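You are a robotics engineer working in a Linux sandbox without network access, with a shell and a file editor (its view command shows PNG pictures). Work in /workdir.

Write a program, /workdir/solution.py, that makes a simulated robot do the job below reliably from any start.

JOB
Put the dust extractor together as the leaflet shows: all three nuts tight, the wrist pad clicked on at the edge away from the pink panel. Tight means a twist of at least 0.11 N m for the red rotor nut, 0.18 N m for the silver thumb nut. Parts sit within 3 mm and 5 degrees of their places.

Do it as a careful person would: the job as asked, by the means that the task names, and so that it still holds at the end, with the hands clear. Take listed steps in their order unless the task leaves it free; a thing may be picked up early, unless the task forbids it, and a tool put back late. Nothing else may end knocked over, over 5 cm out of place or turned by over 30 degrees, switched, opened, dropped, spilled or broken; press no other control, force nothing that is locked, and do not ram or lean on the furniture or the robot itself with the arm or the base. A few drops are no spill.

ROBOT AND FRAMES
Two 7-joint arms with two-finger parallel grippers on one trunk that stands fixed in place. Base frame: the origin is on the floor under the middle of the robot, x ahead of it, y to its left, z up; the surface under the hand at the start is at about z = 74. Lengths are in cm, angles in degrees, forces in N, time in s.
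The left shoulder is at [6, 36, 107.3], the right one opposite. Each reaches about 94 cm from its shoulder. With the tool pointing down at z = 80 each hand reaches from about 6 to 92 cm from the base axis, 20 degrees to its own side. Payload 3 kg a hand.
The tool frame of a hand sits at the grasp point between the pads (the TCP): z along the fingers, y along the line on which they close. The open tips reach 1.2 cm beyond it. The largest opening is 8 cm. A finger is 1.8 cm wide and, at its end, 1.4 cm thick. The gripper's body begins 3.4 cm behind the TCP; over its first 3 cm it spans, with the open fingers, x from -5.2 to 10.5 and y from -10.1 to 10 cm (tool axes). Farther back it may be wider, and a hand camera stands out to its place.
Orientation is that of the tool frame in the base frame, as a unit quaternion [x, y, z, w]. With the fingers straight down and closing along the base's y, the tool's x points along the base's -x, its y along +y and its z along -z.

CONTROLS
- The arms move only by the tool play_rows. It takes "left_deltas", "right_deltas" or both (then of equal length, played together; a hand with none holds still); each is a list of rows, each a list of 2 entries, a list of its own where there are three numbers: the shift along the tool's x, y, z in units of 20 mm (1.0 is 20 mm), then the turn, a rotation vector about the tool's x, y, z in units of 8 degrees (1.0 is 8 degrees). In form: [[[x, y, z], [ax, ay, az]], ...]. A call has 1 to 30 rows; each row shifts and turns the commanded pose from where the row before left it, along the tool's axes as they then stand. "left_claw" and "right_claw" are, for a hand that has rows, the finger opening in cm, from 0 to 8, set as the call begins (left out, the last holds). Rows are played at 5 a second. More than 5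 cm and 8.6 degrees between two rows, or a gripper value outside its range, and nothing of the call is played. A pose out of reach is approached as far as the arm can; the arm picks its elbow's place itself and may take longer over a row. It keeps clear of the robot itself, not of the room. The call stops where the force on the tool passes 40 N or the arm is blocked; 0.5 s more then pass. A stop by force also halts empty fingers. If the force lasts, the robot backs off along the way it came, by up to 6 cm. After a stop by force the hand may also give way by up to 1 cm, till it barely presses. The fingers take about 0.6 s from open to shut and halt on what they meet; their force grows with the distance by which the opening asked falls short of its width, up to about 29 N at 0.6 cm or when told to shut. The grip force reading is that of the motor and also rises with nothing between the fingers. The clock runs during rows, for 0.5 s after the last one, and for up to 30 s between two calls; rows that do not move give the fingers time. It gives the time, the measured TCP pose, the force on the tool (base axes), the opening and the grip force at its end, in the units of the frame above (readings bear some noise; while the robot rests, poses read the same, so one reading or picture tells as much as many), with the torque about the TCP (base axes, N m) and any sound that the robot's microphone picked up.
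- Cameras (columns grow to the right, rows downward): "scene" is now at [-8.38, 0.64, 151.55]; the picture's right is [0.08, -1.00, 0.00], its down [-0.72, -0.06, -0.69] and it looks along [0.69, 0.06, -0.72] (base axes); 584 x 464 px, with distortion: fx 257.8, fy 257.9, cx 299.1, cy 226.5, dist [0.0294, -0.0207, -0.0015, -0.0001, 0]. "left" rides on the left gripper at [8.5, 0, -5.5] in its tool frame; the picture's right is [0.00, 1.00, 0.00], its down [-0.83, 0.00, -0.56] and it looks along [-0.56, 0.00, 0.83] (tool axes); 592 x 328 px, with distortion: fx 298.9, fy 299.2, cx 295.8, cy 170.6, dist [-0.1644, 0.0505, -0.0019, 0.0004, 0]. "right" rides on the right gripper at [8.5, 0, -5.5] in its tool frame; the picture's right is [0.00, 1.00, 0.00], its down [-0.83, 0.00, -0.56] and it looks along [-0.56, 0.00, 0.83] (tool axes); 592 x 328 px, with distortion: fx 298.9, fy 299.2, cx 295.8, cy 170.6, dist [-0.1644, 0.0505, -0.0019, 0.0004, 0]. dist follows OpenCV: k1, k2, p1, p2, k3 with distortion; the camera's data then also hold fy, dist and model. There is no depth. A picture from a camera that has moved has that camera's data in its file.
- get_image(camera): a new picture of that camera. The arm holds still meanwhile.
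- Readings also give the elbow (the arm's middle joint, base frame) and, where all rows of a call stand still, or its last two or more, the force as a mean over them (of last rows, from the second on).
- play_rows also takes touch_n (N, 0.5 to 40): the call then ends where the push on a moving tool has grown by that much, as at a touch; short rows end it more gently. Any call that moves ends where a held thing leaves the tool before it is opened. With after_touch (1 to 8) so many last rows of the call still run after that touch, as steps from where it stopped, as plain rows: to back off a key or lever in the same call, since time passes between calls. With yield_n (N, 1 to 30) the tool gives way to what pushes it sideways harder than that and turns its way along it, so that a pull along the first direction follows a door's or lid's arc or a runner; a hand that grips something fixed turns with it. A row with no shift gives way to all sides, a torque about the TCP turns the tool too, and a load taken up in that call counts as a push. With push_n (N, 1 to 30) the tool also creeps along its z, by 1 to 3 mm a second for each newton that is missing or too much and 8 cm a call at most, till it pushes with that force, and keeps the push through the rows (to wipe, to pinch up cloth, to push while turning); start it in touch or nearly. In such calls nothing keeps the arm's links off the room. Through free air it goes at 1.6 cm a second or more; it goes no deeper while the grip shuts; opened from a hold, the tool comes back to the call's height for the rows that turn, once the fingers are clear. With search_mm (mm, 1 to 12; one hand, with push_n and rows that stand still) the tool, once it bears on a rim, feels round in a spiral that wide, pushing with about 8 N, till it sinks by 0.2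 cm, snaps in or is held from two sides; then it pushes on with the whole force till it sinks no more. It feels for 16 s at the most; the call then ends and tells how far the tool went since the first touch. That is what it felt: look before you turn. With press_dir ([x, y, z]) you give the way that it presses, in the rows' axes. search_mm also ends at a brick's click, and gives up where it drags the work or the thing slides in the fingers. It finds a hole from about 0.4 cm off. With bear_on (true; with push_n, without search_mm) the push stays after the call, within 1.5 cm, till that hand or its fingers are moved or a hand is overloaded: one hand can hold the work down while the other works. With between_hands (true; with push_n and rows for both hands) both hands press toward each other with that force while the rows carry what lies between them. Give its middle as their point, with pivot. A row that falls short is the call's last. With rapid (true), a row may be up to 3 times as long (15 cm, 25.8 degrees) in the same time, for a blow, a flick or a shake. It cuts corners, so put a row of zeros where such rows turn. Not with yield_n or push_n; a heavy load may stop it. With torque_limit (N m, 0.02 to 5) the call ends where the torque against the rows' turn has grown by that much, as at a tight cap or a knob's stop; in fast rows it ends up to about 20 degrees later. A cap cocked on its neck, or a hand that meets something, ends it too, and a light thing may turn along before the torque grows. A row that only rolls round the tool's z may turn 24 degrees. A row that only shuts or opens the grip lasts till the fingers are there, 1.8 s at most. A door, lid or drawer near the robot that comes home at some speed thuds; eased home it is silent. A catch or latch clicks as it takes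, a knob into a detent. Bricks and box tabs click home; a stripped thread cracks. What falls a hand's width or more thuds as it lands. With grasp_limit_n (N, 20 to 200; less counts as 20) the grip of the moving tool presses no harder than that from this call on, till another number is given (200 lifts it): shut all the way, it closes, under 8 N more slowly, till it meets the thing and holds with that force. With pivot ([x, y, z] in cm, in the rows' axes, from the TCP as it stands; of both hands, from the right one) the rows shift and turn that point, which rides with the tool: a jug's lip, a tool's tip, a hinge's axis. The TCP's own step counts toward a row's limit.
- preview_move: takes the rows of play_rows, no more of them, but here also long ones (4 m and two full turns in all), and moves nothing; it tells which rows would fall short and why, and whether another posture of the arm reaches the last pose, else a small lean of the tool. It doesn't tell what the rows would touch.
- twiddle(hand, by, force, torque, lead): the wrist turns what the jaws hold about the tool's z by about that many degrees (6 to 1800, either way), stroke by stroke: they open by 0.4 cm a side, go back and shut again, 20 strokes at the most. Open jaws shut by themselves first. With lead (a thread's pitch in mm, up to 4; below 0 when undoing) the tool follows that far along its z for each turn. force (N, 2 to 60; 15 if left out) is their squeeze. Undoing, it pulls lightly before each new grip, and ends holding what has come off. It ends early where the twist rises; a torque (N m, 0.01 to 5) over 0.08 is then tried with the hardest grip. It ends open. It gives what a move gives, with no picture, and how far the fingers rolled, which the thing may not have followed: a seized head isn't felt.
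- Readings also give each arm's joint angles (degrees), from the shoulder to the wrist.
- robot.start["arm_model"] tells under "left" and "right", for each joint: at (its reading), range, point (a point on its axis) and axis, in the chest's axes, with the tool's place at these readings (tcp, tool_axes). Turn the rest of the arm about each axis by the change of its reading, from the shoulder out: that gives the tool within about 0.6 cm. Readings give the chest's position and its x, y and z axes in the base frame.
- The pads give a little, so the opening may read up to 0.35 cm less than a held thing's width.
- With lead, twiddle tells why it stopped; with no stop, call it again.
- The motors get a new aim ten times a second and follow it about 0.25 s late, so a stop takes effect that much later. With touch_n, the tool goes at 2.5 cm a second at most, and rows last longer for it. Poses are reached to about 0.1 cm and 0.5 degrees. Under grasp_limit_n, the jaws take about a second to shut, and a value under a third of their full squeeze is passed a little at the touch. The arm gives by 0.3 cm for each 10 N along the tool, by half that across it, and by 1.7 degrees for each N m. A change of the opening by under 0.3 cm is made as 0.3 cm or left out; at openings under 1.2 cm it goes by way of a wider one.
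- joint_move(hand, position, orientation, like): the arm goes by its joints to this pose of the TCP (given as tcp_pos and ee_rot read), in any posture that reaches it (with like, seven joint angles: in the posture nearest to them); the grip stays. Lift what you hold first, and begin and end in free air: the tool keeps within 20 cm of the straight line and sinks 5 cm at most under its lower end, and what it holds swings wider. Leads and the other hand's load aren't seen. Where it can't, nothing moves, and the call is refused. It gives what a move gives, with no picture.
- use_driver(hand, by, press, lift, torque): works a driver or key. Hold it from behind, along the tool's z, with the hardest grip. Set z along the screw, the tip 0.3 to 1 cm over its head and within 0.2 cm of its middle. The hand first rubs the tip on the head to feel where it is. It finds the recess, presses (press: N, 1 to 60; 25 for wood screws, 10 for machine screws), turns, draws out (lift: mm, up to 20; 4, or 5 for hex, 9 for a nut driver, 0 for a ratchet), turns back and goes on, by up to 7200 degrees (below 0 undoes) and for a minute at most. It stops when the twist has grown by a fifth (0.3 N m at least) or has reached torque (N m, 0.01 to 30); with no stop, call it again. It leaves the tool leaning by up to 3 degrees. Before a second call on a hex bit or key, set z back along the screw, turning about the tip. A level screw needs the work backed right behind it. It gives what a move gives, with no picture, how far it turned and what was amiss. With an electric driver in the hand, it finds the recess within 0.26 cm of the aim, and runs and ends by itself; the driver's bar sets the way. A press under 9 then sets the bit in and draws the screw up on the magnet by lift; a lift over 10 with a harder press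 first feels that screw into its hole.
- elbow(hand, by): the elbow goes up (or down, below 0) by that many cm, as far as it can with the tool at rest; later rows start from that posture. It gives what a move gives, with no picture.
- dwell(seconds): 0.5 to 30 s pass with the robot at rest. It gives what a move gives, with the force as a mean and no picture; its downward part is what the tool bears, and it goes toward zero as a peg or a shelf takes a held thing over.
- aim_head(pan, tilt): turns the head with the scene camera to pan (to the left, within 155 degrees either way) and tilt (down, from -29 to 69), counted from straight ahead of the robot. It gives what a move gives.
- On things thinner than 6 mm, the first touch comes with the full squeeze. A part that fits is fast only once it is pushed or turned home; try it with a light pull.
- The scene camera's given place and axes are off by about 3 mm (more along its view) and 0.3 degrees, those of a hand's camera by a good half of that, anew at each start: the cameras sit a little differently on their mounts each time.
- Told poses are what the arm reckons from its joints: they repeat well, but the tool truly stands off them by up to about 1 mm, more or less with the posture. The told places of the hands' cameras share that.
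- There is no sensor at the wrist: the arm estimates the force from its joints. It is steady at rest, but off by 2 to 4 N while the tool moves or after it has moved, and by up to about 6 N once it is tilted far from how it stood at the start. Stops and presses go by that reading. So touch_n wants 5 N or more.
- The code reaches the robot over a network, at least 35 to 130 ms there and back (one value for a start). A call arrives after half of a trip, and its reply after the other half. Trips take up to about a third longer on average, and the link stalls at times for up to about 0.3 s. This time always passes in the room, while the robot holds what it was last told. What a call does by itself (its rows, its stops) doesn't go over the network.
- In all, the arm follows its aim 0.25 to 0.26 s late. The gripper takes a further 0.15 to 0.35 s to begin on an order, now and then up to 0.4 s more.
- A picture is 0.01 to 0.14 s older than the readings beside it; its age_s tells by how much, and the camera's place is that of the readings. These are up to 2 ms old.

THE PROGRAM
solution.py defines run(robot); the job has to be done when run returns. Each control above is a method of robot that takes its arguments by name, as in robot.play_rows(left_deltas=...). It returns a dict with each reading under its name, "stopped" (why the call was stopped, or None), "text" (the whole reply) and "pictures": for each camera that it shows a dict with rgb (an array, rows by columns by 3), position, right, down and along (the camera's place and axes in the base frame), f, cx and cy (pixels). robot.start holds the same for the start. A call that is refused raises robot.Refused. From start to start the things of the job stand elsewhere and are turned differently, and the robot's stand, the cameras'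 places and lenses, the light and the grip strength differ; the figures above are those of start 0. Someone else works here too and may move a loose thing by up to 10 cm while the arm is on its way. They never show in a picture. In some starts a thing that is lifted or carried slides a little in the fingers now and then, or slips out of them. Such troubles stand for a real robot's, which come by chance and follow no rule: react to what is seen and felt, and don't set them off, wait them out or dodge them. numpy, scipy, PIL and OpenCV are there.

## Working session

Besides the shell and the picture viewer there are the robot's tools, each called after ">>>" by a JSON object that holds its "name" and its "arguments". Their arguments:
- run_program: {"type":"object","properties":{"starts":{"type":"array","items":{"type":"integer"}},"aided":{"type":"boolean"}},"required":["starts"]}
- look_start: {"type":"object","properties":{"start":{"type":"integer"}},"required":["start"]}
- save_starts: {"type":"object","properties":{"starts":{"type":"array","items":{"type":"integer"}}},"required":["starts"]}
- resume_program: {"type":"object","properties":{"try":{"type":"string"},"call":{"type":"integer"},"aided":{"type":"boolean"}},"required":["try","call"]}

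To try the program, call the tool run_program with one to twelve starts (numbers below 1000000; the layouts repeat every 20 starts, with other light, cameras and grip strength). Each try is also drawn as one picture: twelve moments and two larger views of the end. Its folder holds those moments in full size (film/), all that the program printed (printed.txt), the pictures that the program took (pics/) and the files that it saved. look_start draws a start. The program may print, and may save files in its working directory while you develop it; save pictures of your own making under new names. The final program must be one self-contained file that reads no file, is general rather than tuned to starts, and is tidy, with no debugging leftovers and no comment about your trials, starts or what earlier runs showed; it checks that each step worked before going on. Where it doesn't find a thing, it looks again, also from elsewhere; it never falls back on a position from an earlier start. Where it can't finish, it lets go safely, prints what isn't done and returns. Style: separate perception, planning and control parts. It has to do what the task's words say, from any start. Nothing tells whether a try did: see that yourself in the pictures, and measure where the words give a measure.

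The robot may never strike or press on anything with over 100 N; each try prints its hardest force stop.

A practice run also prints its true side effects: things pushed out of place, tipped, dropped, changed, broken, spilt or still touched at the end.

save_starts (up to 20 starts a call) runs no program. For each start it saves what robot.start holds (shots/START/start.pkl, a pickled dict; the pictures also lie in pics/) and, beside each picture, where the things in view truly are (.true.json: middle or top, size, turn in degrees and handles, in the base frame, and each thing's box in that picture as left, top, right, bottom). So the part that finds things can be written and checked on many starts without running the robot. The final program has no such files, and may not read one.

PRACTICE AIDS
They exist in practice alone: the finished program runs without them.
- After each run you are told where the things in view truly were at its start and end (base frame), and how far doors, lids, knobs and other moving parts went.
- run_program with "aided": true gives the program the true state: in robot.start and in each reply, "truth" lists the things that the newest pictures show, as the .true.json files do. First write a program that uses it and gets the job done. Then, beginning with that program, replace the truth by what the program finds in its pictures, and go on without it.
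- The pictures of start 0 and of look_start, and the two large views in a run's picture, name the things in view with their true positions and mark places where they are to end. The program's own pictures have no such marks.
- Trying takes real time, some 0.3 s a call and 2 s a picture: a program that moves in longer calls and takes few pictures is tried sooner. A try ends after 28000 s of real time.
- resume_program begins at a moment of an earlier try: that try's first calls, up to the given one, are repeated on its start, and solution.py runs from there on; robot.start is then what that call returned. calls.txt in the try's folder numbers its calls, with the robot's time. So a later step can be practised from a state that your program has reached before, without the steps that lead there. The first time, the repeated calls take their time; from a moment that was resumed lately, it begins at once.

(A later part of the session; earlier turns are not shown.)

```bash
cd /workdir && cat src/e_*.py src/f_*.py
```

```text
STEEP = 8.0   # a nut that seems to lean less than this lies flat


def find_extractor(cover, looks):
    """The housing's pose, found by the topmost large part on it; None if that is not seen."""
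    sightings = distinct(sum((find_level(cover.kind, *look, TABLE + cover.seat[2], 0) for look in looks), []))
    if not sightings or sightings[0][0] < LIKELY:
        return None
    pose = sightings[0][1].pose
    return Pose.level([*pose.p[:2], TABLE], pose.yaw)


def find_loose(kinds, looks, likelihood):
    """The likeliest part for each of these kinds. Large ones come first and are then blanked out."""
    parts = []
    for kind in sorted(kinds, key=lambda kind: -kind.radius):
        sightings = find(kind, looks)
        if sightings:
            parts.append(max(sightings, key=lambda entry: entry[0] * likelihood(entry[1]))[1].levelled())
            for view in sum((views for views, _ in looks), []):
                view.hide(parts[-1].hull())
    return parts


def find_boards(views, parts):
    """The two largest patches of wood, joined across the parts that lie on them."""
    x, y = np.meshgrid(*(np.arange(low, high, 0.5) for low, high in WORKSPACE.T), indexing="ij")
    cells = np.stack([x, y, np.full_like(x, BOARD_TOP)], -1)
    wood = np.zeros(x.shape, bool)
    for view in views:
        pixels = view.project(cells)
        warmth = -np.diff(np.log(view.image + 8), axis=2)
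        warmth = view.sample(warmth - np.median(warmth, (0, 1)), pixels)
        wood |= view.in_picture(pixels) & np.all(warmth > (0.05, 0.16), -1)
    wood = ndimage.binary_opening(wood, iterations=2)
    labels, _ = ndimage.label(ndimage.binary_dilation(np.any([wood] + [part.aside(cells) < 0 for part in parts], 0), iterations=4))
    boards = []
    for label in np.argsort(np.bincount(labels[wood]))[::-1][:2]:
        patch = cells[wood & (labels == label)][:, :2].astype(np.float32)
        if len(patch) > 300:
            middle, (length, width), yaw = cv2.minAreaRect(patch)
            boards.append(Block((length / 2 + 0.25, width / 2 + 0.25, BOARD_TOP - TABLE), Pose.level((*middle, TABLE), yaw)))
    return boards


def track(edges, expected, view, slack, shifts, turns, axes=np.eye(3), pivot=(0, 0, 0)):
    """Fits a model that should be near a known pose. Returns the pose and the share of its edges that agree.

    It is taken to have shifted, or shifted and turned, only if that fits clearly better.
    """
    starts = [scan(edges, expected, [view], shifts @ axes.T, tried @ axes.T, 0.1, pivot)[0] for tried in (0 * turns[:1], turns)]
    poses = [fit(edges, start, [view], slack, (6, 4, 3, 2, 2), axes) for start in [expected] + starts]
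    shares = np.array([support(edges, pose, view) for pose in poses])
    best = np.argmax(shares - [0, 0.06, 0.14])
    return poses[best], shares[best]


def track_level(kind, expected, view):
    """The same for a part that lies level at a known height."""
    return track(kind.edges, expected, view, (0.3, 0.3, 0.1, 0.1, 0.1, 1),
                 grid((0.9, 13), (0.9, 13), (0, 1)), grid((0, 1), (0, 1), (4.5, 7)))


def track_extractor(housing, cover, view):
    """The housing's pose, measured by the topmost large part on it; None if that is not seen."""
    pose, share = track_level(cover.kind, cover.place(housing), view)
    return Pose.level(pose.p - UP * cover.seat[2], pose.yaw) if share > 0.4 else None


def track_held(kind, expected, view):
    """The same for a part between the fingers, which can slide along the pads and swing between them."""
    twist = (4, 3) if kind is GRILLE else (0, 1)
    return track(kind.edges, expected, view, (0.3, 0.1, 0.15, 0.5, 0.5 if kind is PAD else 2, 1),
                 grid((1, 11), (0, 1), (0.6, 7)), grid((0, 1), (18, 13), twist),
                 view.tool.R, expected.inverse().apply(view.tool.p))


def calibrate(kind, pose, views):
    """The camera's true seat on the hand, from views of one part all round; None if they disagree."""
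    pose = fit(kind.edges, pose, views, (1, 1, 0.01, 0.01, 0.01, 3), (8, 5, 3, 2, 2), mount_slack=[0.2] * 6)
    if min(support(kind.edges, pose, view) for view in views) < 0.5:
        return None
    return views[0].told.inverse() @ views[0].camera


def shows_pink_panel(housing, view):
    """Whether the housing's wall on its -y side is the pink one."""
    colours = view.colours(housing.apply(grid((5, 11), (0, 1), (0.6, 3)) + [0, -7, 2.3]))
    return np.median(colours[:, 1] + colours[:, 2]) > 0.25


def with_pegs_ahead(grille, view):
    """The grille's pose, turned so that the plain edge with the pegs is on its +y side."""
    across = grid((2.5, 60), (0, 1), (0, 1))
    bands = [view.colours(grille.apply(across + [0, y, 0.28]))[:, 0] for y in (-4.7, 4.7)]
    slotted, plain = (abs(np.diff(band)).mean() if len(band) > 20 else 0.08 for band in bands)
    return grille if slotted > plain else grille @ HALF_TURN


def lookalikes(part):
    """The poses in which a part has much the same outline: a nut either way up, the pad on any of its long faces."""
    kind, R = part.kind, part.pose.R
    if kind is PAD:
        across = unit(np.cross(UP, R[:, 0]))
        R = np.c_[R[:, 0], across, np.cross(R[:, 0], across)]
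    rolls = (0, 180, 90, -90) if kind is PAD else (0,) if kind.period else (0, 180)
    turns = sorted((R @ rotation([roll, 0, 0]) for roll in rolls), key=lambda turn: -turn[2, 2])
    return [Pose(part.centre - turn[:, 2] * kind.size[2] / 2, turn) for turn in turns]


def refine(part, views):
    """A part's pose from several views. A part that is nearly level is taken to lie flat, on a floor if one is near."""
    kind = part.kind
    slack = (0.4, 0.4, 0.3, 0.5 if kind is PAD else 4, 4, 2)
    part = Part(kind, fit(kind.edges, part.pose, views, slack, (6, 4, 3, 2, 2), part.pose.R))
    if part.pose.tilt > (3 if kind.period else STEEP):
        return part.pose
    pose = part.levelled().pose
    drop = min((pose.p[2] - floor for floor in (TABLE, BOARD_TOP)), key=abs)
    pose = pose.raised(-drop if abs(drop) < 0.35 else 0)
    return fit(kind.edges, pose, views, (0.4, 0.4, 0.01, 0.01, 0.01, 2), (4, 3, 2, 2))


def attitude(part, views):
    """The pose of a part that was found, told apart from those that look like it."""
    poses = [refine(Part(part.kind, pose), views) for pose in lookalikes(part)]
    pose = max(poses, key=lambda pose: merit(Part(part.kind, pose), views) + 0.03 * pose.R[2, 2])
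    return with_pegs_ahead(pose, max(views, key=lambda view: view.shows(part))) if part.kind is GRILLE else pose


def judge_seat(kind, seat, view, play):
    """Whether a part is seen on its seat, or no more than play above it."""
    turns = np.arange(0, kind.period, 4) if kind is ROTOR else [0]
    shifts = grid((0.1, 3), (0.1, 3), (play / 2, 4)) + UP * play / 2
    start = scan(kind.edges, seat, [view], shifts, np.outer(turns, UP), 0.08)[0]
    pose = fit(kind.edges, start, [view], (0.1, 0.1, 0.3, 1, 1, 2), (6, 4, 3, 2, 2))
    sure = agreement(Part(kind, pose), view)
    return sure > 0.35 and pose.gap(seat) < 0.3 and -0.4 < pose.p[2] - seat.p[2] < play + 0.4 and pose.tilt < 4


# ----------------------------------------------------------------------------
# Planning
# ----------------------------------------------------------------------------

class Setback(Exception):
    """A step did not go as planned and has to be taken up anew."""


class Lost(Setback):
    """A thing is not where it was last seen."""


@dataclass(eq=False)
class Step:
    """One part's way into the extractor. Places are in the housing's frame, with the pink panel on its -y side."""
    kind: Kind
    seat: tuple          # where its underside ends up
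    entry: float         # the height at which it meets its shaft, studs, bay or pegs
    rest: float          # the height at which a light push ends
    twist: float = 0.0   # the twist that a nut needs

    def place(self, housing):
        return housing @ Pose(self.seat)


COVERS = (HOUSING, FRAME, GRILLE)
SMALL = (RED_NUT, SILVER_NUT, PAD)   # held by their outer sides
STAND = Step(HOUSING, (0, 0, 0), 0, 0)
LEAFLET = [
    Step(ROTOR, (0, 0, 1.4), 4.6, 1.4),
    Step(RED_NUT, (0, 0, 3.3), 4.4, 3.95, 0.11),
    Step(FRAME, (0, 0, 4.6), 9.2, 4.6),
    Step(CARTRIDGE, (3.3, 0, 4.9), 7.4, 4.9),
    Step(CARTRIDGE, (-3.3, 0, 4.9), 7.4, 4.9),
    Step(GRILLE, (0, 0, 7.4), 9.2, 7.4),
    Step(SILVER_NUT, (STUD_X, 0, 7.7), 9.2, 8.3, 0.18),
    Step(SILVER_NUT, (-STUD_X, 0, 7.7), 9.2, 8.3, 0.18),
    Step(PAD, (0, 5.2, 7.7), 8.5, 7.85),
]

DOWN = rotation([0, 180, 0])
CARRY_HEIGHT = 84.8   # of a carried part's underside: just over the studs
REACH = 77.0          # from the shoulder, seen from above
NEAR = 38.0           # nearer the shoulder than this, the arm reaches only with its elbow swung aside
HAND_RADIUS = 11.4
# Places of the left camera, and its angle under the horizon, for the first survey and for those that follow.
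VIEWPOINTS = [[(42, 16, 112, 80), (43, 33, 112, 80), (58, 32, 111, 78), (60, 15, 111, 76)],
              [(46, 38, 104, 80), (60, 36, 104, 76), (64, 4, 106, 80), (46, 6, 104, 82)]]


def hand_pose(p, heading):
    """The tool pointing down. At heading 0 its camera is on the robot's side."""
    return Pose(p, rotation([0, 0, heading]) @ DOWN)


def heading_of(tool):
    return Pose(R=tool.R @ DOWN).yaw


def lean_of(tool):
    return 180 - tool.tilt


def finger_points(opening):
    """Points round both fingers, at their tips and higher up, in the tool frame."""
    finger = [grid((half, 3), (thick / 2, 3), (0, 1)) + [0, (opening + thick) / 2, z]
              for half, thick, z in ((0.9, 1.4, 1.2), (1.0, 1.7, 0.0), (1.2, 2.3, -1.7))]
    return np.vstack(finger + [np.multiply(points, [1, -1, 1]) for points in finger])


# Points on the underside of the gripper's body and of its camera.
BODY_POINTS = np.vstack([grid((4.6, 7), (10.1, 13), (0, 1)) + [-0.6, 0, -3.4], grid((2.6, 4), (3.3, 5), (0, 1)) + [7.9, 0, -3.4]])


class Extractor(Block):
    """The room that the extractor takes up, as far as it is built."""

    def __init__(self, pose, cover):
        super().__init__(HOUSING.size, pose)
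        self.deck, self.well, middle = {HOUSING: (4.55, 6.05, (0, 0, 1.7, 3.3)), FRAME: (7.35, -9, (0, 0, 0, 0)),
                                        GRILLE: (7.7, -9, (0, -0.5, 0.9, 9.0))}[cover]
        self.posts = [(STUD_X, 0, 0.6, 9.3), (-STUD_X, 0, 0.6, 9.3), middle]

    def distance(self, points, rise=1.0):
        x, y, z = np.moveaxis(self.pose.inverse().apply(points), -1, 0)
        body = np.max([self.aside(points), rise * (z - self.deck), self.well - np.hypot(x, y)], 0)
        posts = [np.maximum(np.hypot(x - u, y - v) - radius, rise * (z - top)) for u, v, radius, top in self.posts]
        return np.min([body] + posts, 0)


@dataclass(eq=False)
class Arm:
    """Where an arm reaches and how far its wrist rolls."""
    side: str
    shoulder: np.ndarray
    roll_range: np.ndarray

    @property
    def sign(self):
        return 1 if self.side == "left" else -1

    def reach_to(self, points):
        return np.linalg.norm((points - self.shoulder)[..., :2], axis=-1)

    def bearing(self, p):
        return np.degrees(np.arctan2(p[1] - self.shoulder[1], p[0] - self.shoulder[0]))

    def tucked_posture(self, tool):
        """Rough joint angles for a hand pose, with the elbow swung inward."""
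        turn = -self.sign * self.bearing(tool.p)
        return [turn + 85, 40, -90, 145, 55, 50, turn + self.sign * self.heading(tool) - 35]

    def headings(self, p, margin=15.0):
        """The lowest and the highest heading that the hand can take there."""
        return np.sort(self.bearing(p) + self.sign * self.roll_range) + [margin, -margin]

    def heading(self, tool):
        """A pose's heading, counted the way that the wrist can turn to it."""
        return nearest_angle(heading_of(tool), self.headings(tool.p).mean())

    def strain(self, tool):
        """A price for a hand pose. A leaning hand must not take the wrist too near, too far or out to the side."""
        low, high = self.headings(tool.p)
        heading, wrist = self.heading(tool), tool.apply([0, 0, -21])
        reach, aside = self.reach_to(tool.p), self.sign * tool.p[1]
        excess = [min(reach, NEAR + 6) - self.reach_to(wrist), self.reach_to(wrist) - max(reach, REACH),
                  self.sign * wrist[1] - max(aside, 40)]
        return abs(heading - self.bearing(tool.p)) + 1000 * (not low < heading < high) + 60 * max(0, *excess)

    def over(self, p, z, turn=0.0):
        """The hand above a place, or as near to it as it reaches, turned that far from its easiest heading."""
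        way = (p - self.shoulder) * min(1.0, REACH / self.reach_to(p))
        return hand_pose([*(self.shoulder + way)[:2], z], self.bearing(p) + turn)

    def facing(self, p, z, turn):
        """The hand turned that far from its easiest heading, with its camera on a place."""
        return self.over(p - rotation([0, 0, self.bearing(p) + turn]) @ [0.45 * (z - p[2]) - 4, 0, 0], z, turn)

    def rest_pose(self):
        return hand_pose([52, self.shoulder[1], 100], 0)

    def viewpoints(self, count):
        """Hand poses for a survey, after that many earlier ones."""
        for x, y, z, elevation in VIEWPOINTS[count % len(VIEWPOINTS)]:
            R = rotation([0, elevation - 55.8, 0]) @ DOWN
            yield Pose([x, self.sign * y, z] - R @ [8.5, 0, -5.5], R)

    def free_headings(self, housing, p):
        """The headings between which the hand can turn at a place on the extractor."""
        if p[2] < TABLE + 7:   # down in the well, the gripper's body has to stay between the studs
            return nearest_angle(housing.yaw, self.headings(p).mean(), 180) + np.array([-55.0, 55.0])
        return np.clip(self.bearing(p) + np.array([-130.0, 130.0]), *self.headings(p, 25))

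    def easy_heading(self, housing, p):
        return np.clip(self.bearing(p), *(self.free_headings(housing, p) + [15, -15]))


class Scene:
    """What is known of the table and of the job's progress."""

    def __init__(self, arms):
        self.arms = arms
        self.housing = None
        self.loose = []
        self.boards = []
        self.refuted = []   # sightings that a close look did not bear out
        self.failed = []    # grasps that did not work
        self.done = [STAND]

    @property
    def pending(self):
        return [step for step in LEAFLET if step not in self.done]

    @property
    def cover(self):
        """The topmost fitted part that is as large as the housing."""
        return [step for step in self.done if step.kind in COVERS][-1]

    @property
    def handle(self):
        """The topmost fitted part in the extractor's middle."""
        return [step for step in self.done if step.seat[:2] == (0, 0)][-1]

    @property
    def extractor(self):
        return Extractor(self.housing, self.cover.kind)

    def x_limits(self):
        """The stretch of the table that the boards show to be free, with the edge before it and the leaflet behind."""
        xs = np.concatenate([block.footprint()[:, 0] for block in self.boards + self.loose] or [WORKSPACE[:, 0]])
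        return xs.min() - 1, xs.max() + 4

    def parts(self, kind):
        return [part for part in self.loose if part.kind is kind]

    def next_part(self, kind):
        """The part to take next. One that was not seen on the table is looked for on the extractor."""
        if len(self.parts(kind)) < sum(step.kind is kind for step in self.pending):
            self.loose.insert(0, Part(kind, self.housing.raised(HOUSING.size[2])))
        return self.parts(kind)[0]

    def likelihood(self, part):
        """A weight for a sighting: parts lie on the boards or near them."""
        away = min([board.aside(part.centre) for board in self.boards] or [0])
        refuted = any(other.kind is part.kind and other.pose.gap(part.pose) < 2 for other in self.refuted)
        return np.exp(-max(away, 0) / 25) * (0.5 if refuted else 1)

    def twins(self, part):
        """The other parts of its kind, loose or fitted."""
        fitted = [Part(step.kind, step.place(self.housing)) for step in self.done]
        return [other for other in self.loose + fitted if other.kind is part.kind and other is not part]

    def arm_for(self, p):
        return min(self.arms, key=lambda arm: arm.reach_to(p))


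def grasps(part, spacing=15.0):
    """The hand poses that hold a part in the usual way."""
    headings = part.kind.headings or np.arange(0, 180, spacing) - part.pose.yaw
    return [part.pose @ hand_pose(part.kind.grip, heading + turn) for heading in headings for turn in (0, 180)]


@dataclass
class Grasp:
    tool: Pose
    opening: float
    drawback: float   # the price of departing from the usual grasp


def variants(kind, tool):
    """A usual grasp and makeshifts of it: swung between the fingers, set off to one side, less deep or less open."""
    depth = kind.grip[2] - kind.size[2] / 2
    upright = np.degrees(np.arctan2(-tool.R[2, 0], -tool.R[2, 2]))
    swings = [0] + ([upright + more for more in (-20, 0, 20, 35) if abs(upright + more) > 3] if kind in SMALL else [])
    for swing in swings:
        swung = tool @ Pose((0, 0, depth), rotation([0, swing, 0])) @ Pose((0, 0, -depth))
        if lean_of(swung) < 45:
            for aside, back, narrow in itertools.product((0, -0.4, 0.4) if kind in SMALL else [0], (0, 0.35), (0, 0.7)):
                drawback = 100 * (abs(swing) > STEEP) + abs(swing) + 100 * abs(aside) + 250 * back + 70 * narrow
                yield Grasp(swung @ Pose((aside, 0, -back)), kind.opening - narrow, drawback)


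def seating(scene, arm, step, in_hand):
    """The hand pose that puts a part, held like this, on its seat with the least strain."""
    seat = step.place(scene.housing)
    if not step.kind.headings:
        tool = seat @ in_hand.inverse()
        turns = [arm.easy_heading(scene.housing, tool.p) - heading_of(tool)]
    else:
        turns = [0] if step.kind is GRILLE else [0, 180]
    return min((seat @ Pose.level((0, 0, 0), turn) @ in_hand.inverse() for turn in turns), key=arm.strain)


def crowding(scene, part, tool, opening):
    """A price for how near the hand comes to anything but the part."""
    others = [other for other in scene.loose if other is not part] + [scene.extractor] + scene.boards
    fingers, body = tool.apply(finger_points(opening)), tool.apply(BODY_POINTS)
    finger_room, body_room = (min([rise * (points[:, 2].min() - TABLE)] + [other.distance(points, rise).min() for other in others])
                              for points, rise in ((fingers, 6), (body, 1)))
    return (600 * max(0.3 - finger_room, 0) + 80 * max(0.85 - finger_room, 0)
            + 600 * max(0.3 - body_room, 0) + 60 * max(1.5 - body_room, 0)
            + 75 * max(body[:, 0].max() - scene.x_limits()[1], 0))


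def best_grasp(scene, arm, step, part, present=None):
    """The grasp that is clear of the part's neighbours, easy at both ends and near the hand's present heading."""
    best, least, headings = None, np.inf, part.kind.headings
    for usual in grasps(part, 6):
        askew = abs(nearest_angle(heading_of(usual) - part.pose.yaw - headings[0], 0, 180)) if part.kind is GRILLE else 0
        base = 4 * askew + arm.strain(seating(scene, arm, step, usual.inverse() @ part.pose))
        for grasp in variants(part.kind, usual):
            tool = grasp.tool
            turn = 0 if present is None else abs(arm.heading(tool) - arm.heading(present))
            repeats = sum(np.linalg.norm(failed.p - tool.p) < 0.7 and abs(failed.R[:, 1] @ tool.R[:, 1]) > 0.98
                          for failed in scene.failed)
            cost = base + grasp.drawback + 2 * lean_of(tool) + 1.5 * turn + 150 * repeats + arm.strain(tool)
            if cost < least and (cost := cost + crowding(scene, part, tool, grasp.opening)) < least:
                best, least = grasp, cost
    if best is None:
        raise Setback("it lies so that the hand cannot take it")
    return best


def hindrance(scene, step, part, shifts):
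    """For each shift of the extractor: by how many cm the step's hand would lack reach or room."""
    arm = scene.arm_for(part.pose.p)
    places = step.place(scene.housing).p + shifts
    bodies = np.array([tool.apply(BODY_POINTS) for tool in grasps(part) if arm.strain(tool) < 1000] or [part.hull()])
    room = scene.extractor.distance(bodies - shifts[:, None, None]).min(2).max(1)
    lacks = [arm.reach_to(places) - REACH, places[:, 0] + HAND_RADIUS - scene.x_limits()[1], 1.5 - room]
    return np.maximum(lacks, 0).sum(0)


def slide_plan(scene):
    """The shift that brings the extractor to where the steps to come can be done; None if it can stay."""
    if any(scene.extractor.aside(part.centre) < 0 for part in scene.loose):
        return None
    shifts = grid((15, 31), (10, 21), (0, 1))
    lengths = np.linalg.norm(shifts, axis=1)
    lack = np.zeros(len(shifts))
    for step in scene.pending:
        lacks = [hindrance(scene, step, part, shifts) for part in scene.parts(step.kind)]
        lack += np.max(lacks or [0], 0) * (3 if step is scene.pending[0] else 1)
    swept = scene.extractor.footprint() + np.linspace(0, 1, 6)[:, None, None, None] * shifts[:, None]
    rooms = [block.aside(swept) for block in scene.boards + scene.loose] + [swept[..., 0] - scene.x_limits()[0]]
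    room = np.min(rooms, axis=(0, 3))
    free = room.min(0) >= np.minimum(room[0] - 0.1, 1.5)
    best, stay = np.where(free, 10 * lack + lengths, np.inf).argmin(), lengths.argmin()
    return shifts[best] if lack[stay] - lack[best] > 2.5 else None


def free_spot(scene, part):
    """A level pose on a board, clear of the other parts, as near as may be to where a part was."""
    kind, others = part.kind, [other for other in scene.loose if other is not part]
    shifts = grid((30, 61), (30, 61), (0, 1))
    level = Pose.level([*part.pose.p[:2], BOARD_TOP], part.pose.yaw)
    outlines = Part(kind, level).footprint() + shifts[:, None]
    margin = 0.5 if kind.period else 2.5
    overhang = np.min([board.aside(outlines).max(1) for board in scene.boards] or [0], 0) + margin - kind.radius / 3
    room = np.min([block.aside(outlines).min(1) for block in others + [scene.extractor]], 0)
    covers = np.any([Part(kind, level).aside(other.centre - shifts) < 0 for other in others] or [False], 0)
    reach = scene.arm_for(level.p).reach_to(level.p + shifts)
    lacks = np.maximum([overhang, margin - room, 3 * covers, (NEAR + 5 - reach) / 10, reach - REACH], 0).sum(0)
    cost = np.linalg.norm(shifts, axis=1) + 30 * lacks
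    return level.shifted(shifts[cost.argmin()])


def laying(scene, arm, part, in_hand):
    """The hand pose that lays a held part on a free spot, as nearly level as the hand can lean."""
    spot, middle = free_spot(scene, part).apply(UP * part.size[2] / 2), Part(part.kind, in_hand).centre
    heading = heading_of(part.pose @ in_hand.inverse())

    def tool_for(turn, lean):
        R = rotation([0, 0, heading + turn]) @ DOWN @ rotation([0, lean, 0])
        height = part.extent((R @ in_hand.R)[2]) - part.size[2] / 2
        return Pose(spot + UP * height - R @ middle, R)

    def cost(tool):
        return 10 * (tool @ in_hand).tilt + 3 * lean_of(tool) + arm.strain(tool) + crowding(scene, part, tool.raised(0.6), part.kind.opening)

    turns = [0] if part.kind.period else range(0, 360, 30)
    return min(itertools.starmap(tool_for, itertools.product(turns, range(-20, 41, 10))), key=cost)
```

```bash
cd /workdir && cat src/g_*.py
```

```text
# ----------------------------------------------------------------------------
# Control
# ----------------------------------------------------------------------------

STILL = [[0, 0, 0], [0, 0, 0]]
TOUCH = 6.0
ATTEMPTS = 10
PITCH = 0.1
HOVER = 5.5


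def row_between(a, b):
    step = a.inverse() @ b
    return [(step.p / 2).tolist(), (rotation_vector(step.R) / 8).tolist()]


class Hand:
    """Moves one hand and reads its senses. Both hands share the latest readings."""

    def __init__(self, robot, side, readings):
        model = robot.start["arm_model"][side]
        self.robot, self.side, self.readings = robot, side, readings
        self.arm = Arm(side, np.array(model["point"][0], float), np.array(model["range"][6], float))
        self.aim = self.pose   # the commanded pose, from which the next row starts
        self.elbow_inward = False
        self.mount = None
        self.heard = ""

    def call(self, control, **arguments):
        try:
            reply = getattr(self.robot, control)(**arguments)
        except self.robot.Refused as refusal:
            raise Setback(f"a call was refused: {refusal}") from refusal
        self.readings.update(reply)
        self.heard += " ".join(re.findall(r"heard.*", reply["text"]))
        return reply

    def reading(self, name):
        return self.readings[f"{self.side}_{name}"]

    @property
    def pose(self):
        return Pose(self.reading("tcp_pos"), Rotation.from_quat(self.reading("ee_rot")).as_matrix())

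    @property
    def heading(self):
        roll = self.arm.sign * self.reading("joint angles")[6]
        return nearest_angle(heading_of(self.aim), self.arm.bearing(self.aim.p) + roll)

    @property
    def twist(self):
        return self.reading("moment")[2]

    def holds(self, kind):
        return abs(self.reading("gripper_width") - kind.width) < 0.3

    def look(self):
        picture = self.call("get_image", camera=self.side)["pictures"][self.side]
        return View(picture, self.pose, self.reading("gripper_width"), self.mount or Pose())

    def play(self, rows, claw=None, **options):
        """Plays rows and says whether they were stopped."""
        options[f"{self.side}_deltas"] = rows
        if claw is not None:
            options[f"{self.side}_claw"] = claw
        reply, start = self.call("play_rows", **options), self.aim
        for shift, turn in rows:
            self.aim = self.aim @ Pose(np.multiply(shift, 2), rotation(np.multiply(turn, 8)))
        if reply["stopped"] or "push_n" in options:
            way = start.R[:, 2] if "push_n" in options else unit(self.aim.p - start.p)
            self.aim = start.shifted(way * (way @ (self.pose.p - start.p)))
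        if "now the measured" in reply["text"] or not self.is_at(self.aim):
            self.aim = self.pose
        return bool(reply["stopped"])

    def grip(self, opening):
        self.play([STILL], opening)

    def rows_to(self, target, stride):
        start, headings = self.aim, np.array([self.heading, self.arm.heading(target)])
        leans = [rotation_vector(rotation([0, 0, -heading]) @ pose.R @ DOWN)
                 for heading, pose in zip(headings, (start, target))]
        turn = abs(headings[1] - headings[0]) + np.linalg.norm(leans[1] - leans[0])
        count = int(max(np.linalg.norm(target.p - start.p) / stride, turn / 8.4)) + 1
        poses = [Pose(start.p + share * (target.p - start.p),
                      rotation([0, 0, headings @ [1 - share, share]]) @ rotation(leans[0] + share * (leans[1] - leans[0])) @ DOWN)
                 for share in np.linspace(0, 1, count + 1)]
        return [row_between(a, b) for a, b in zip(poses, poses[1:])]

    def travel(self, target, stride, **options):
        """Heads straight for a pose and says whether something stopped the hand."""
        for _ in range(4):
            rows = self.rows_to(target, stride) + [STILL]
            if self.play(rows[:30], **options):
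                return True
            if len(rows) <= 31:
                break
        return False

    def is_at(self, target):
        miss = self.pose.inverse() @ target
        return np.linalg.norm(miss.p) < 0.5 and np.linalg.norm(rotation_vector(miss.R)) < 2

    def mind_elbow(self, p):
        """Swings the elbow inward for work near the shoulder, lest it go outward into the room; else keeps it up."""
        inward = self.arm.reach_to(p) < NEAR + 4 * self.elbow_inward
        if inward != self.elbow_inward:
            bearing = self.arm.bearing(p if inward else self.aim.p)
            self.rise(92)
            place = self.arm.shoulder + rotation([0, 0, bearing]) @ [NEAR + 10, 0, 0]
            self.move(hand_pose([*place[:2], self.aim.p[2]], self.heading))
            if inward:
                self.call("joint_move", hand=self.side, position=self.aim.p.tolist(), like=self.arm.tucked_posture(self.aim),
                          orientation=Rotation.from_matrix(self.aim.R).as_quat().tolist())
            self.elbow_inward = inward
        if not inward and abs(self.reading("joint angles")[2]) > 30 and self.aim.p[2] > 89:
            self.call("elbow", hand=self.side, by=25)

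    def go(self, target, stride=4.0, claw=None, within=0.5):
        if self.aim.gap(target) > 6:
            self.mind_elbow(target.p)
        self.move(target, stride, claw, within)

    def move(self, target, stride=4.0, claw=None, within=0.5):
        """Moves through free air. A miss that the joints' play does not explain is an error of the aim."""
        for _ in range(3):
            if self.travel(target, stride, claw=claw):
                raise Setback(f"the {self.side} hand was stopped: {self.readings['stopped']}")
            miss = self.aim.inverse() @ self.pose
            self.aim = self.aim @ Pose(beyond(miss.p, 0.05), rotation(beyond(rotation_vector(miss.R), 0.25)))
            if self.is_at(target) and self.pose.gap(target) < within:
                break
        if not self.is_at(target):
            raise Setback(f"the {self.side} hand falls short of its aim")

    def lower(self, target, stride=0.25):
        """Moves down until the hand touches something, and says whether it did."""
        return self.travel(target, stride, touch_n=TOUCH)

    def rise(self, z):
        if self.pose.p[2] < z - 0.5:
            self.go(self.aim.raised(z - self.aim.p[2]), 2.0)

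    def spin(self, p, heading):
        """Sets the hand upright at a place and rolls it to a heading."""
        turn = self.heading - heading
        count = int(abs(turn) / 23.5) + 1
        upright = row_between(self.aim, hand_pose(p, self.heading))
        if self.play([upright] + [[[0, 0, 0], [0, 0, turn / count / 8]]] * count):
            raise Setback(f"the {self.side} hand was stopped: {self.readings['stopped']}")

    def park(self):
        if not self.is_at(self.arm.rest_pose()):
            self.rise(92)
            self.go(self.arm.rest_pose())


class Assembler:
    """Does the leaflet's steps, checks each one, and takes it up anew after a setback."""

    def __init__(self, robot):
        readings = dict(robot.start)
        self.hands = {side: Hand(robot, side, readings) for side in ("left", "right")}
        self.scene = Scene([hand.arm for hand in self.hands.values()])
        self.hand = self.hands["left"]
        self.held = None       # the part in the hand, where it was taken from
        self.in_hand = None    # its pose in the tool frame
        self.surveys = 0
        self.lost = True       # whether the table has to be surveyed

    def run(self):
        for step in LEAFLET:
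            if not self.complete(step):
                break
        for hand in self.hands.values():
            self.safely(hand.park)
        if self.scene.pending:
            print("Not done:", ", ".join(step.kind.name for step in self.scene.pending))
        else:
            print("The extractor is assembled.")

    @staticmethod
    def safely(action):
        try:
            action()
        except Setback as setback:
            print(f"While clearing the hand: {setback}")

    def complete(self, step):
        for _ in range(ATTEMPTS):
            try:
                self.attempt(step)
                return True
            except Setback as setback:
                print(f"{step.kind.name}: {setback}")
                self.lost = self.lost or isinstance(setback, Lost)
                self.safely(self.let_go)
        return False

    def attempt(self, step):
        scene, kind = self.scene, step.kind
        if self.lost:
            self.survey()
        part = scene.next_part(kind)
        if not (scene.extractor.aside(part.centre) < 0 and self.is_seated(step) and self.take_again(step, part)):
            self.make_room(part)
            self.fetch(step, part)
            self.insert(step)
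        self.fasten(step)
        if not self.is_seated(step):
            raise Setback("it is not seen on its seat")
        scene.loose.remove(part)
        scene.done.append(step)

    def use(self, side):
        """Gives the work to one hand, with the other out of its way."""
        for hand in self.hands.values():
            if hand.side != side:
                hand.park()
        self.hand = self.hands[side]
        return self.hand

    # Looking

    def survey(self):
        """Looks over the whole table for the extractor, the loose parts and the boards."""
        scene, looks = self.scene, {}
        self.surveys += 1
        for side in self.hands:
            hand, views = self.use(side), []
            hand.rise(95)
            for pose in hand.arm.viewpoints(self.surveys - 1):
                hand.go(pose, claw=8.0)
                views.append(hand.look())
            looks[side] = views, area_around([WORKSPACE[:, 0].mean(), 25 * hand.arm.sign], 35)
        scene.housing = find_extractor(scene.cover, looks.values())
        if scene.housing is None:
            raise Lost("the housing is not in sight")
        for side in reversed(self.hands):
            if self.hands[side].mount is None:
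                self.calibrate(side)
            for view in looks[side][0]:
                view.camera = view.told @ self.hands[side].mount
                view.hide(scene.extractor.hull())
        self.find_pink_panel()
        kinds = [step.kind for step in scene.pending]
        scene.loose = find_loose([kind for kind in kinds if kind.period], looks.values(), scene.likelihood)
        scene.boards = scene.boards or find_boards(looks["left"][0] + looks["right"][0], scene.loose)
        scene.loose += find_loose([kind for kind in kinds if not kind.period], looks.values(), scene.likelihood)
        self.lost = False

    def calibrate(self, side):
        hand, views = self.use(side), []
        for turn in (90, 20, -55, -130):
            hand.go(hand.arm.over(self.scene.housing.p, 96, hand.arm.sign * turn))
            views.append(hand.look())
        hand.mount = calibrate(HOUSING, self.scene.housing, views)
        if hand.mount is None:
            raise Lost("the views of the housing disagree")

    def find_pink_panel(self):
        """Turns the housing's frame so that the pink panel is on its -y side."""
        scene, hand = self.scene, self.hand
        scene.housing = min((scene.housing, scene.housing @ HALF_TURN),
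                            key=lambda pose: hand.arm.reach_to(pose.apply([0, -1, 0])))
        before_wall = hand.arm.over(scene.housing.apply([0, -9, 0]), 93).p
        hand.go(hand_pose(before_wall, scene.housing.yaw + 90))
        view = hand.look()
        self.measure_extractor(view)
        if not shows_pink_panel(scene.housing, view):
            scene.housing = scene.housing @ HALF_TURN

    def measure_extractor(self, view):
        housing = track_extractor(self.scene.housing, self.scene.cover, view)
        if housing is None:
            raise Lost("the housing has moved")
        self.scene.housing = housing

    def look_down(self, p):
        """A picture from the empty hand above a place on the extractor."""
        self.hand.rise(90)
        self.hand.go(self.hand.arm.over(p, 92), claw=6.0)
        return self.hand.look()

    def is_seated(self, step):
        scene = self.scene
        view = self.look_down((step.place(scene.housing).p + scene.housing.p) / 2)
        housing = track_extractor(scene.housing, step if step.kind in COVERS else scene.cover, view)
        seated = housing is not None and judge_seat(step.kind, step.place(housing), view, step.rest - step.seat[2])
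        if seated:
            scene.housing = housing
        return seated

    def look_round(self, p, turns):
        """Pictures of a place, with the hand turned by each of these angles."""
        hand, views = self.hand, []
        height = max(p[2] + 15, TABLE + 16)
        hand.rise(height)
        hand.mind_elbow(p)
        for turn in turns:
            hand.go(hand.arm.facing(p, height, hand.arm.sign * turn), claw=7.0)
            views.append(hand.look())
        return views

    def locate(self, part):
        """Looks at the place where a part was last seen, and moves it to where it is found."""
        kind, twins = part.kind, self.scene.twins(part)
        top = np.clip(part.pose.p[2], BOARD_TOP, TABLE + HOUSING.size[2])
        place = np.array([*part.centre[:2], (BOARD_TOP + top) / 2])
        views = self.look_round(place, (45, -45) if top < BOARD_TOP + 1 else (70, 0, -70))
        for sure, found in find(kind, [(views, area_around(place, 12))], (TABLE, top), twins)[:3]:
            if sure < SURE or found.pose.tilt > 15 or np.linalg.norm(found.centre - place) > 4:
                views = self.look_round(found.centre, (-90, -25, 25, 90))
                floors = TABLE, found.centre[2] + 1
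                sure, found = (find(kind, [(views, area_around(found.centre, 2.5))], floors, twins) or [(0, None)])[0]
            if sure > LIKELY:
                part.pose = attitude(found, views)
                return views
        self.scene.refuted.append(Part(kind, part.pose))
        raise Lost("it is not where it was")

    def inspect(self, part, grasp, views):
        """Comes near a part and measures it once more, just before it is taken."""
        hand, above = self.hand, grasp.tool @ Pose((0, 0, -HOVER))
        hand.go(above.raised(max(hand.aim.p[2] - above.p[2], 0)), claw=grasp.opening)
        hand.go(above, 3.0)
        near = hand.look()
        part.pose = refine(part, views + [near])
        if agreement(part, near) < 0.35:
            raise Setback("it has moved")

    # Handling

    def make_room(self, part):
        """Slides the extractor along the table if an arm would lack reach or room, and measures it."""
        scene = self.scene
        shift = slide_plan(scene)
        if shift is not None:
            hand = self.use(scene.arm_for(scene.housing.p).side)
            self.measure_extractor(self.look_down(scene.housing.p))
            kind, handle = scene.handle.kind, scene.handle.place(scene.housing)
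            p = handle.apply(kind.grip) + UP * (0.7 if kind is FRAME else 0)
            heading = nearest_angle(handle.yaw + 90, hand.heading, 180) if kind is FRAME else hand.arm.easy_heading(scene.housing, p)
            self.take_hold(kind, hand_pose(p, heading), kind.opening, 90 - p[2])
            hand.travel(hand.aim.shifted(shift), 0.6, touch_n=18)
            scene.housing = scene.housing.shifted((hand.pose.p - p) * [1, 1, 0])
            hand.grip(kind.opening)
            self.measure_extractor(self.look_down(scene.housing.p))
        self.use(scene.arm_for(part.pose.p).side)
        if part.kind is GRILLE and scene.extractor.aside(part.centre) > 7:   # once held, it hides the extractor
            self.measure_extractor(self.look_down(scene.housing.p))

    def take_hold(self, kind, grasp, opening, height):
        """Comes down on a grasp from that far above it and shuts the fingers."""
        hand = self.hand
        hand.heard = ""
        hand.go(grasp @ Pose((0, 0, -height)), claw=opening)
        hand.go(grasp @ Pose((0, 0, -2.2)), 2.0)
        for _ in range(2):
            hand.lower(grasp, 0.3)
            if hand.pose.p[2] < grasp.p[2] + 0.25:
                break
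        else:
            raise Setback("the fingers came down on something")
        hand.grip(0)
        if not hand.holds(kind):
            raise Setback("the fingers did not get it")

    def fetch(self, step, part):
        """Finds a part, takes it and lifts it."""
        scene, hand = self.scene, self.hand
        expected, views = part.pose, self.locate(part)
        if np.linalg.norm(part.pose.p - expected.p) > 2 and slide_plan(scene) is not None:
            raise Setback("the hand needs more room for it")
        grasp = best_grasp(scene, hand.arm, step, part)
        try:
            self.inspect(part, grasp, views)
            grasp = best_grasp(scene, hand.arm, step, part, grasp.tool)
            self.take_hold(part.kind, grasp.tool, grasp.opening, HOVER)
        except Setback:
            scene.failed.append(grasp.tool)
            raise
        self.held, self.in_hand = part, grasp.tool.inverse() @ part.pose
        hand.go(hand.aim @ Pose((0, 0, -1.5)), 0.5)
        if self.in_hand.tilt < 180 - STEEP:
            raise Setback("it leans and is laid flat first")
        self.carry(hand.aim)

    def take_again(self, step, part):
        """Takes hold of a part that seems to be in its place, and says whether it was there."""
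        scene, hand, kind = self.scene, self.hand, step.kind
        self.in_hand = hand_pose(kind.grip, (kind.headings or [0])[0]).inverse()
        grasps = [seating(scene, hand.arm, step, Pose.level((0, 0, 0), turn) @ self.in_hand) for turn in (0, 180)]
        grasp = min(grasps, key=hand.arm.strain).raised(step.rest - step.seat[2])
        try:
            self.take_hold(kind, grasp, kind.opening, 90 - grasp.p[2])
        except Setback:
            self.let_go()
            return False
        self.held, self.in_hand = part, grasp.inverse() @ step.place(scene.housing).raised(step.rest - step.seat[2])
        return True

    def carry(self, tool):
        """Takes the held part to above a hand pose, at a height that clears the studs."""
        lowest = Part(self.held.kind, tool @ self.in_hand).hull()[:, 2].min()
        self.hand.go(tool.raised(CARRY_HEIGHT - lowest), 2.5)
        self.check_grip()

    def check_grip(self):
        if not self.hand.holds(self.held.kind):
            raise Setback("it slipped out of the fingers")

    def aim(self, step):
        """Measures the held part and the extractor in one picture, and returns the hand pose that seats the part."""
        scene, hand, kind = self.scene, self.hand, step.kind
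        self.carry(seating(scene, hand.arm, step, self.in_hand))
        view = hand.look()
        pose, share = track_held(kind, view.tool @ self.in_hand, view)
        if share < 0.4 or pose.tilt > 12:
            raise Setback("it sits askew in the fingers")
        self.in_hand = view.tool.inverse() @ pose
        if kind is not GRILLE:
            view.hide(Part(kind, pose).hull())
            self.measure_extractor(view)
        return seating(scene, hand.arm, step, self.in_hand)

    def insert(self, step):
        """Lowers the held part until it rests, feeling for the way in if it lands too high."""
        hand = self.hand

        def excess():
            self.check_grip()
            return (hand.pose @ self.in_hand).p[2] - self.scene.housing.p[2] - step.rest

        tolerance = min((step.entry - step.rest) / 2, 0.6)
        for _ in range(3):
            seated = self.aim(step)
            hand.go(seated.raised(step.entry - step.seat[2] + 0.7), 2.0, within=0.09)
            touched = hand.lower(seated.raised(step.rest - step.seat[2] - 0.9))
            for options in ({}, {"search_mm": 4}):
                if excess() > tolerance:
                    hand.play([STILL] * 4, push_n=9, **options)
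                    touched = hand.lower(hand.aim.raised(-excess() - 0.9))
            if touched and -0.7 < excess() < tolerance:
                return
            self.carry(hand.aim)
        raise Setback("it does not go in")

    def fasten(self, step):
        """Makes the held part fast if it needs that, and lets go of it."""
        if step.kind is PAD:
            self.click_on()
        self.held.pose, self.held = step.place(self.scene.housing), None
        if step.twist:
            self.screw_down(step)
        self.hand.grip(step.kind.opening)
        self.hand.rise(90)

    def click_on(self):
        """Pushes the pad home; if no click is heard, a light pull tells whether it is fast."""
        hand = self.hand
        for force in (24, 30, 36):
            if force <= 30:
                hand.play([STILL] * 5, push_n=force)
            else:
                hand.play([STILL] * 3, push_n=1)
                hand.travel(hand.aim.raised(-1.6), 0.1, touch_n=force)
            if re.search("snap|click", hand.heard):
                return
        hand.play([STILL] * 3, push_n=1)
        start = hand.aim
        if not (hand.travel(start.raised(0.8), 0.15, touch_n=TOUCH) and hand.pose.p[2] < start.p[2] + 0.5):
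            raise Setback("it does not click on")

    def screw_down(self, step):
        """Runs a nut down with a light grip, which slips once it is seated, and tightens it with the full one."""
        hand, kind = self.hand, step.kind
        axis = (hand.pose @ self.in_hand).apply(UP * kind.size[2] / 2)[:2]
        floor = self.scene.housing.p[2] + kind.grip[2]
        to_turn = (step.rest - step.seat[2]) / PITCH * 360
        low, high = hand.arm.free_headings(self.scene.housing, [*axis, floor + step.seat[2]])
        light, loose = kind.width - 0.15, kind.width + 0.9

        def place(turned):
            return [*axis, floor + max(step.rest - PITCH * turned / 360, step.seat[2])]

        turned = 0.0
        while turned < 2.2 * to_turn:
            hand.grip(loose)
            hand.spin(place(turned), high)
            if turned > min(to_turn, 2200) and self.tighten(kind, loose) > step.twist + 0.06:
                return
            hand.grip(light)
            if not hand.holds(kind):
                raise Setback("it is not on its thread")
            turned += hand.heading - low
            hand.spin(place(turned), low)
        raise Setback("it does not get tight")

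    def tighten(self, kind, loose):
        """Turns the nut on in small steps with the full grip and returns the greatest twist that it took."""
        hand, twists = self.hand, []
        hand.grip(0)
        for _ in range(6):
            hand.play([[[0, 0, 0], [0, 0, 6 / 8]], STILL, STILL])
            twists.append(hand.twist)
        hand.grip(loose)
        return max(twists) - hand.twist

    def let_go(self):
        """Leaves the hand empty and high, with what it held laid down, on a board if it can get there."""
        hand, part, self.held = self.hand, self.held, None
        if part:
            if hand.holds(part.kind):
                self.safely(lambda: self.carry_back(part))
            if hand.holds(part.kind):
                hand.lower(hand.aim.raised(TABLE + part.kind.grip[2] - hand.aim.p[2]))
            part.pose = hand.pose @ self.in_hand
        hand.grip(min(hand.reading("gripper_width") + 1.5, 8.0))
        hand.rise(92)

    def carry_back(self, part):
        """Takes the held part to just above a free spot."""
        hand, tool = self.hand, laying(self.scene, self.hand.arm, part, self.in_hand)
        near = hand.pose.gap(tool) < 6 and hand.pose.p[2] < tool.p[2] + 1
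        hand.rise(tool.p[2] + 4 if near else CARRY_HEIGHT + part.kind.grip[2] + 1)
        hand.go(tool.raised(hand.aim.p[2] - tool.p[2]), 2.5)
        hand.go(tool.raised(2.0), 2.0)


def run(robot):
    Assembler(robot).run()
```

```bash
cd /workdir && cat devtail.py x2.py mk S L2 ed.py; ls runs | tail -20
```

```text
# ---- dev instrumentation ----
import pickle as _pk, time as _tm, traceback as _tb, builtins as _bi
_LOG=None; _SHOTS=[]; _ST={'tag':'','R':None}
def _log(*a):
    global _LOG
    if _LOG is None: _LOG=open('log.txt','w')
    _LOG.write('%6.1f '%(_ST['R']['clock'] if _ST['R'] else 0)+' '.join(str(x) for x in a)+'\n'); _LOG.flush()
def print(*a):
    _log('##',*a); _bi.print(*a)
def _ps(p): return '(%.2f %.2f %.2f y%.1f t%.1f)'%(*p.p,p.yaw,p.tilt)
def _truth(word,near=None):
    T=[t for t in (_ST['R'].get('truth') or []) if t['name'].endswith(word) or (word=='red nut' and t['name']=='red rotor nut') or (word=='silver nut' and t['name']=='silver thumb nut')]
    if near is not None: T=sorted(T,key=lambda t:np.linalg.norm(np.array(t['centre'][:2])-near[:2]))[:1]
    return ' '.join('T[%.1f %.1f %.1f y%.0f t%.0f]'%(*t['centre'][:2],t['foot_top_z'][0],t['yaw'],t['tilt']) for t in T)
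_call=Hand.call
def _hcall(self,control,**a):
    _ST['R']=self.readings; _ST['n']=_ST.get('n',0)+1
    r=_call(self,control,**a); s=self.side
    if control=='get_image':
        p=dict(r['pictures'][s]); p.update(tag=_ST['tag'],housing=_ST.get('housing',lambda:None)(),cam=s,truth=r.get('truth'),mount=None if self.mount is None else (self.mount.p,self.mount.R),call=_ST['n'],state={k:v for k,v in self.readings.items() if k not in('pictures','arm_model','truth')})
        import io; from PIL import Image
        b=io.BytesIO(); Image.fromarray(p['rgb']).save(b,'PNG',compress_level=1); p['rgb']=b.getvalue()
        _SHOTS.append(p); _log('   shot',len(_SHOTS)-1,_ST['tag'])
    else:
        ex=[l.split('; the commanded')[0][:170] for l in r['text'].split('\n') if not l.startswith(('left','right','chest','head','clock','stops so'))]
        o={k.replace(s+'_',''):v for k,v in a.items() if not k.endswith('deltas') and v is not None} if control=='play_rows' else control
        _log('      c%d'%_ST['n'],s[0],len(a.get(s+'_deltas',[])),o or '','p',r[s+'_tcp_pos'],'h%.1f'%heading_of(self.pose),'F',r[s+'_wrist_force'],'Mz',r[s+'_moment'][2],'w',r[s+'_gripper_width'],r[s+'_grip_force'],'j7',r[s+'_joint angles'][6],'ey',r[s+'_elbow'][1],ex or '')
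    return r
Hand.call=_hcall
_play=Hand.play
def _hplay(self,*a,**k):
    r=_play(self,*a,**k); d=self.pose.p-self.aim.p
    if np.abs(d).max()>0.12: _log('        off aim',np.round(d,2))
    return r
Hand.play=_hplay
_js=judge_seat
def judge_seat(kind,seat,view,play):
    global fit
    o=fit; got=[]
    fit=lambda *a,**k:(got.append(o(*a,**k)),got[-1])[1]
    r=_js(kind,seat,view,play); fit=o; pose=got[-1]
    _log('   judge',kind.name,'sup %.2f col %.2f'%(support(kind.edges,pose,view),colour_match(kind,pose,view)),np.round(pose.p-seat.p,2),'tilt %.1f'%pose.tilt)
    return r
def _wrapm(name):
    f=getattr(Assembler,name)
    def g(self,*a,**k):
        _ST['housing']=lambda:None if self.scene.housing is None else (self.scene.housing.p,self.scene.housing.R,len(self.scene.done))
        old=_ST['tag']; _ST['tag']=name+(' '+a[0].kind.name if a and isinstance(a[0],(Step,Part)) else '')
        if name in('complete','survey','let_go','make_room'): _log('>',_ST['tag'],'call',_ST.get('n',0))
        try:
            r=f(self,*a,**k)
            if name=='survey':
                _log('  housing',_ps(self.scene.housing),_truth('housing'))
                for p in self.scene.loose: _log('  loose',p.kind.name,_ps(p.pose))
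                for b in self.scene.boards: _log('  board',np.round(b.size,1),_ps(b.pose))
            if name=='locate': _log('  located',_ps(a[0].pose),_truth(a[0].kind.name,a[0].pose.p))
            if name=='tighten': _log('  twist %.3f'%r)
            if name=='is_seated': _log('  seated',r,_truth(a[0].kind.name,a[0].place(self.scene.housing).p),_truth('housing'))
            if name=='insert': _log('  inserted at',_ps(self.hand.pose@self.in_hand))
            return r
        finally: _ST['tag']=old
    setattr(Assembler,name,g)
for _n in 'complete survey calibrate find_pink_panel look_down is_seated inspect locate make_room aim insert tighten let_go'.split():
    if hasattr(Assembler,_n): _wrapm(_n)
def _wrapf(name,fmt):
    f=globals()[name]
    def g(*a,**k):
        t=_tm.process_time(); r=f(*a,**k); _log('  ',name,fmt(r,*a),'%.1fs'%(_tm.process_time()-t) if _tm.process_time()-t>1 else ''); return r
    globals()[name]=g
_wrapf('track_level',lambda r,k,e,v:'%s %s %.2f moved %.2f %s'%(k.name,_ps(r[0]),r[1],r[0].gap(e),_truth(k.name)))
_wrapf('track_held',lambda r,k,e,v:'%s %s %.2f d%s %s'%(k.name,_ps(r[0]),r[1],np.round((r[0].p-e.p)@v.tool.R,2),_truth(k.name,e.p)))
_wrapf('find',lambda r,k,*a:k.name+' '+' '.join('%.2f%s'%(m,_ps(p.pose)) for m,p in r[:3]))
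_wrapf('best_grasp',lambda r,sc,arm,st,p,*a:'%s %s heading %.0f lean %.0f open %.1f drawback %.0f crowd %.0f strain %.0f'%(_ps(p.pose),_truth(p.kind.name,p.pose.p),heading_of(r.tool),lean_of(r.tool),r.opening,r.drawback,crowding(sc,p,r.tool,r.opening),arm.strain(r.tool)))
_wrapf('slide_plan',lambda r,*a:str(r))
_run=run
def run(robot):
    try: _run(robot)
    except Exception: _log(_tb.format_exc()); raise
    finally: _pk.dump(_SHOTS,open('shots.pkl','wb'))
# dev harness: drop chosen parts on purpose to practise the recovery
def run(robot):
    global ATTEMPTS, LEAFLET
    seed=int(abs(robot.start['left_tcp_pos'][0]*100+robot.start['right_tcp_pos'][2]*1000))+SEED
    rng=np.random.default_rng(seed)
    import os
    start=int(re.findall(r'start(\d+)',os.getcwd())[-1]) if re.findall(r'start(\d+)',os.getcwd()) else seed
    _log('cwd',os.getcwd(),start)
    plan=PLANS[start%len(PLANS)]
    keep={0,1} if set(plan)<={0,1} else set(range(2,max(plan)+1))-({3,4} if min(plan)>4 else set())-({6,7} if min(plan)>7 else set())
    steps=list(LEAFLET); drops={steps[i]:NDROPS for i in plan}
    LEAFLET[:]=[s for i,s in enumerate(steps) if i in keep]; ATTEMPTS=NDROPS+7
    Assembler.screw_down=lambda self,step:None
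    aim=Assembler.aim
    def dropping(self,step):
        if drops.get(step,0)>0:
            drops[step]-=1; hand=self.hand
            goal=seating(self.scene,hand.arm,step,self.in_hand); back=hand.pose.p-goal.p; back[2]=0
            if np.linalg.norm(back)<12: back=rotation([0,0,rng.uniform(-40,40)])@(hand.arm.rest_pose().p-goal.p)*[1,1,0]
            dist=rng.uniform(0,0.3) if rng.random()<0.2 else rng.uniform(0,11+step.kind.radius)
            self.carry(goal.shifted(unit(back)*(dist+2.5)))
            hand.play([STILL]+hand.rows_to(hand.aim.shifted(-unit(back)*2.5),2.6)+[STILL]*2,step.kind.opening) if dist>0.3 else (self.carry(goal),hand.grip(step.kind.opening))
            hand.grip(0); _log('DROP',step.kind.name,'dist %.1f'%dist)
            self.check_grip()
        return aim(self,step)
    Assembler.aim=dropping
    try: Assembler(robot).run()
    except Exception: _log(_tb.format_exc()); raise
    finally: _pk.dump(_SHOTS,open('shots.pkl','wb'))
SEED=0; NDROPS=4
PLANS=[(0,1),(2,3),(5,6),(1,),(3,4),(6,8),(8,)]
#!/bin/bash
cd /workdir; cat src/[a-g]_*.py > solution.py; [ "$1" = final ] || cat devtail.py >> solution.py; [ -f "$1" ] && cat $1 >> solution.py; python3 -m pyflakes solution.py 2>/dev/null; python3 -c "import solution"
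#!/bin/bash
# S run : brief summary
for d in runs/$1_start*; do python3 - $d <<'P'
import sys,re
L=open(sys.argv[1]+'/log.txt').read().split('\n')
f=[float(m[1]) for l in L for m in [re.search(r' find \D+ (\d\.\d\d)',l)] if m]
tw=[float(m[1]) for l in L for m in [re.search(r'twist (\S+)',l)] if m]
ey=[float(m[1]) for l in L if re.search(r' c\d+ l ',l) for m in [re.search(r' ey (\S+)',l)] if m]
ag=[float(m[1]) for l in L for m in [re.search(r'judge .* sup (\S+)',l)] if m]
tr=[float(m[1]) for l in L for m in [re.search(r'track_\w+ .*\) (\d\.\d\d) ',l)] if m]
print(sys.argv[1][5:],'find<',sorted(f)[:3],'tw',[t for t in tw if t>0.08],'ey',max(ey),'judge<',sorted(ag)[:2],'track<',sorted(tr)[:2],'surveys',sum('> survey' in l for l in L),'locates',sum('located' in l for l in L),'shots',sum('shot' in l for l in L))
P
done
#!/bin/bash
# L2 dir pattern before after
grep -v "shot\|off aim\|slide_plan None" runs/$1/log.txt | sed -E "s/ Mz [-0-9.]+//; s/\(left hand\)|\(right hand\)//; s/; the commanded pose is now the measured one//; s/^ +//; s/  +/ /g" | grep -m${5:-1} -B$3 -A$4 -- "$2" | cut -c1-${W:-170}
def sub(f,a,b,n=1):
    s=open(f).read(); assert s.count(a)==n,(f,a,s.count(a)); open(f,'w').write(s.replace(a,b))
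def between(f,a,b,new):
    s=open(f).read(); i=s.index(a); j=s.index(b,i); open(f,'w').write(s[:i]+new+s[j:])
a,b,c,d,e,f,g=['/workdir/src/'+n+'.py' for n in 'a_geometry b_models c_view d_search e_scene f_plan g_control'.split()]
t='/workdir/devtail.py'
028_start13
028_start3
028_start8
029_start100
029_start105
029_start107
029_start111
029_start114
029_start115
029_start116
029_start117
029_start118
029_start119
030_start116
030_start118
030_start121
030_start122
030_start123
030_start124
030_start126
```

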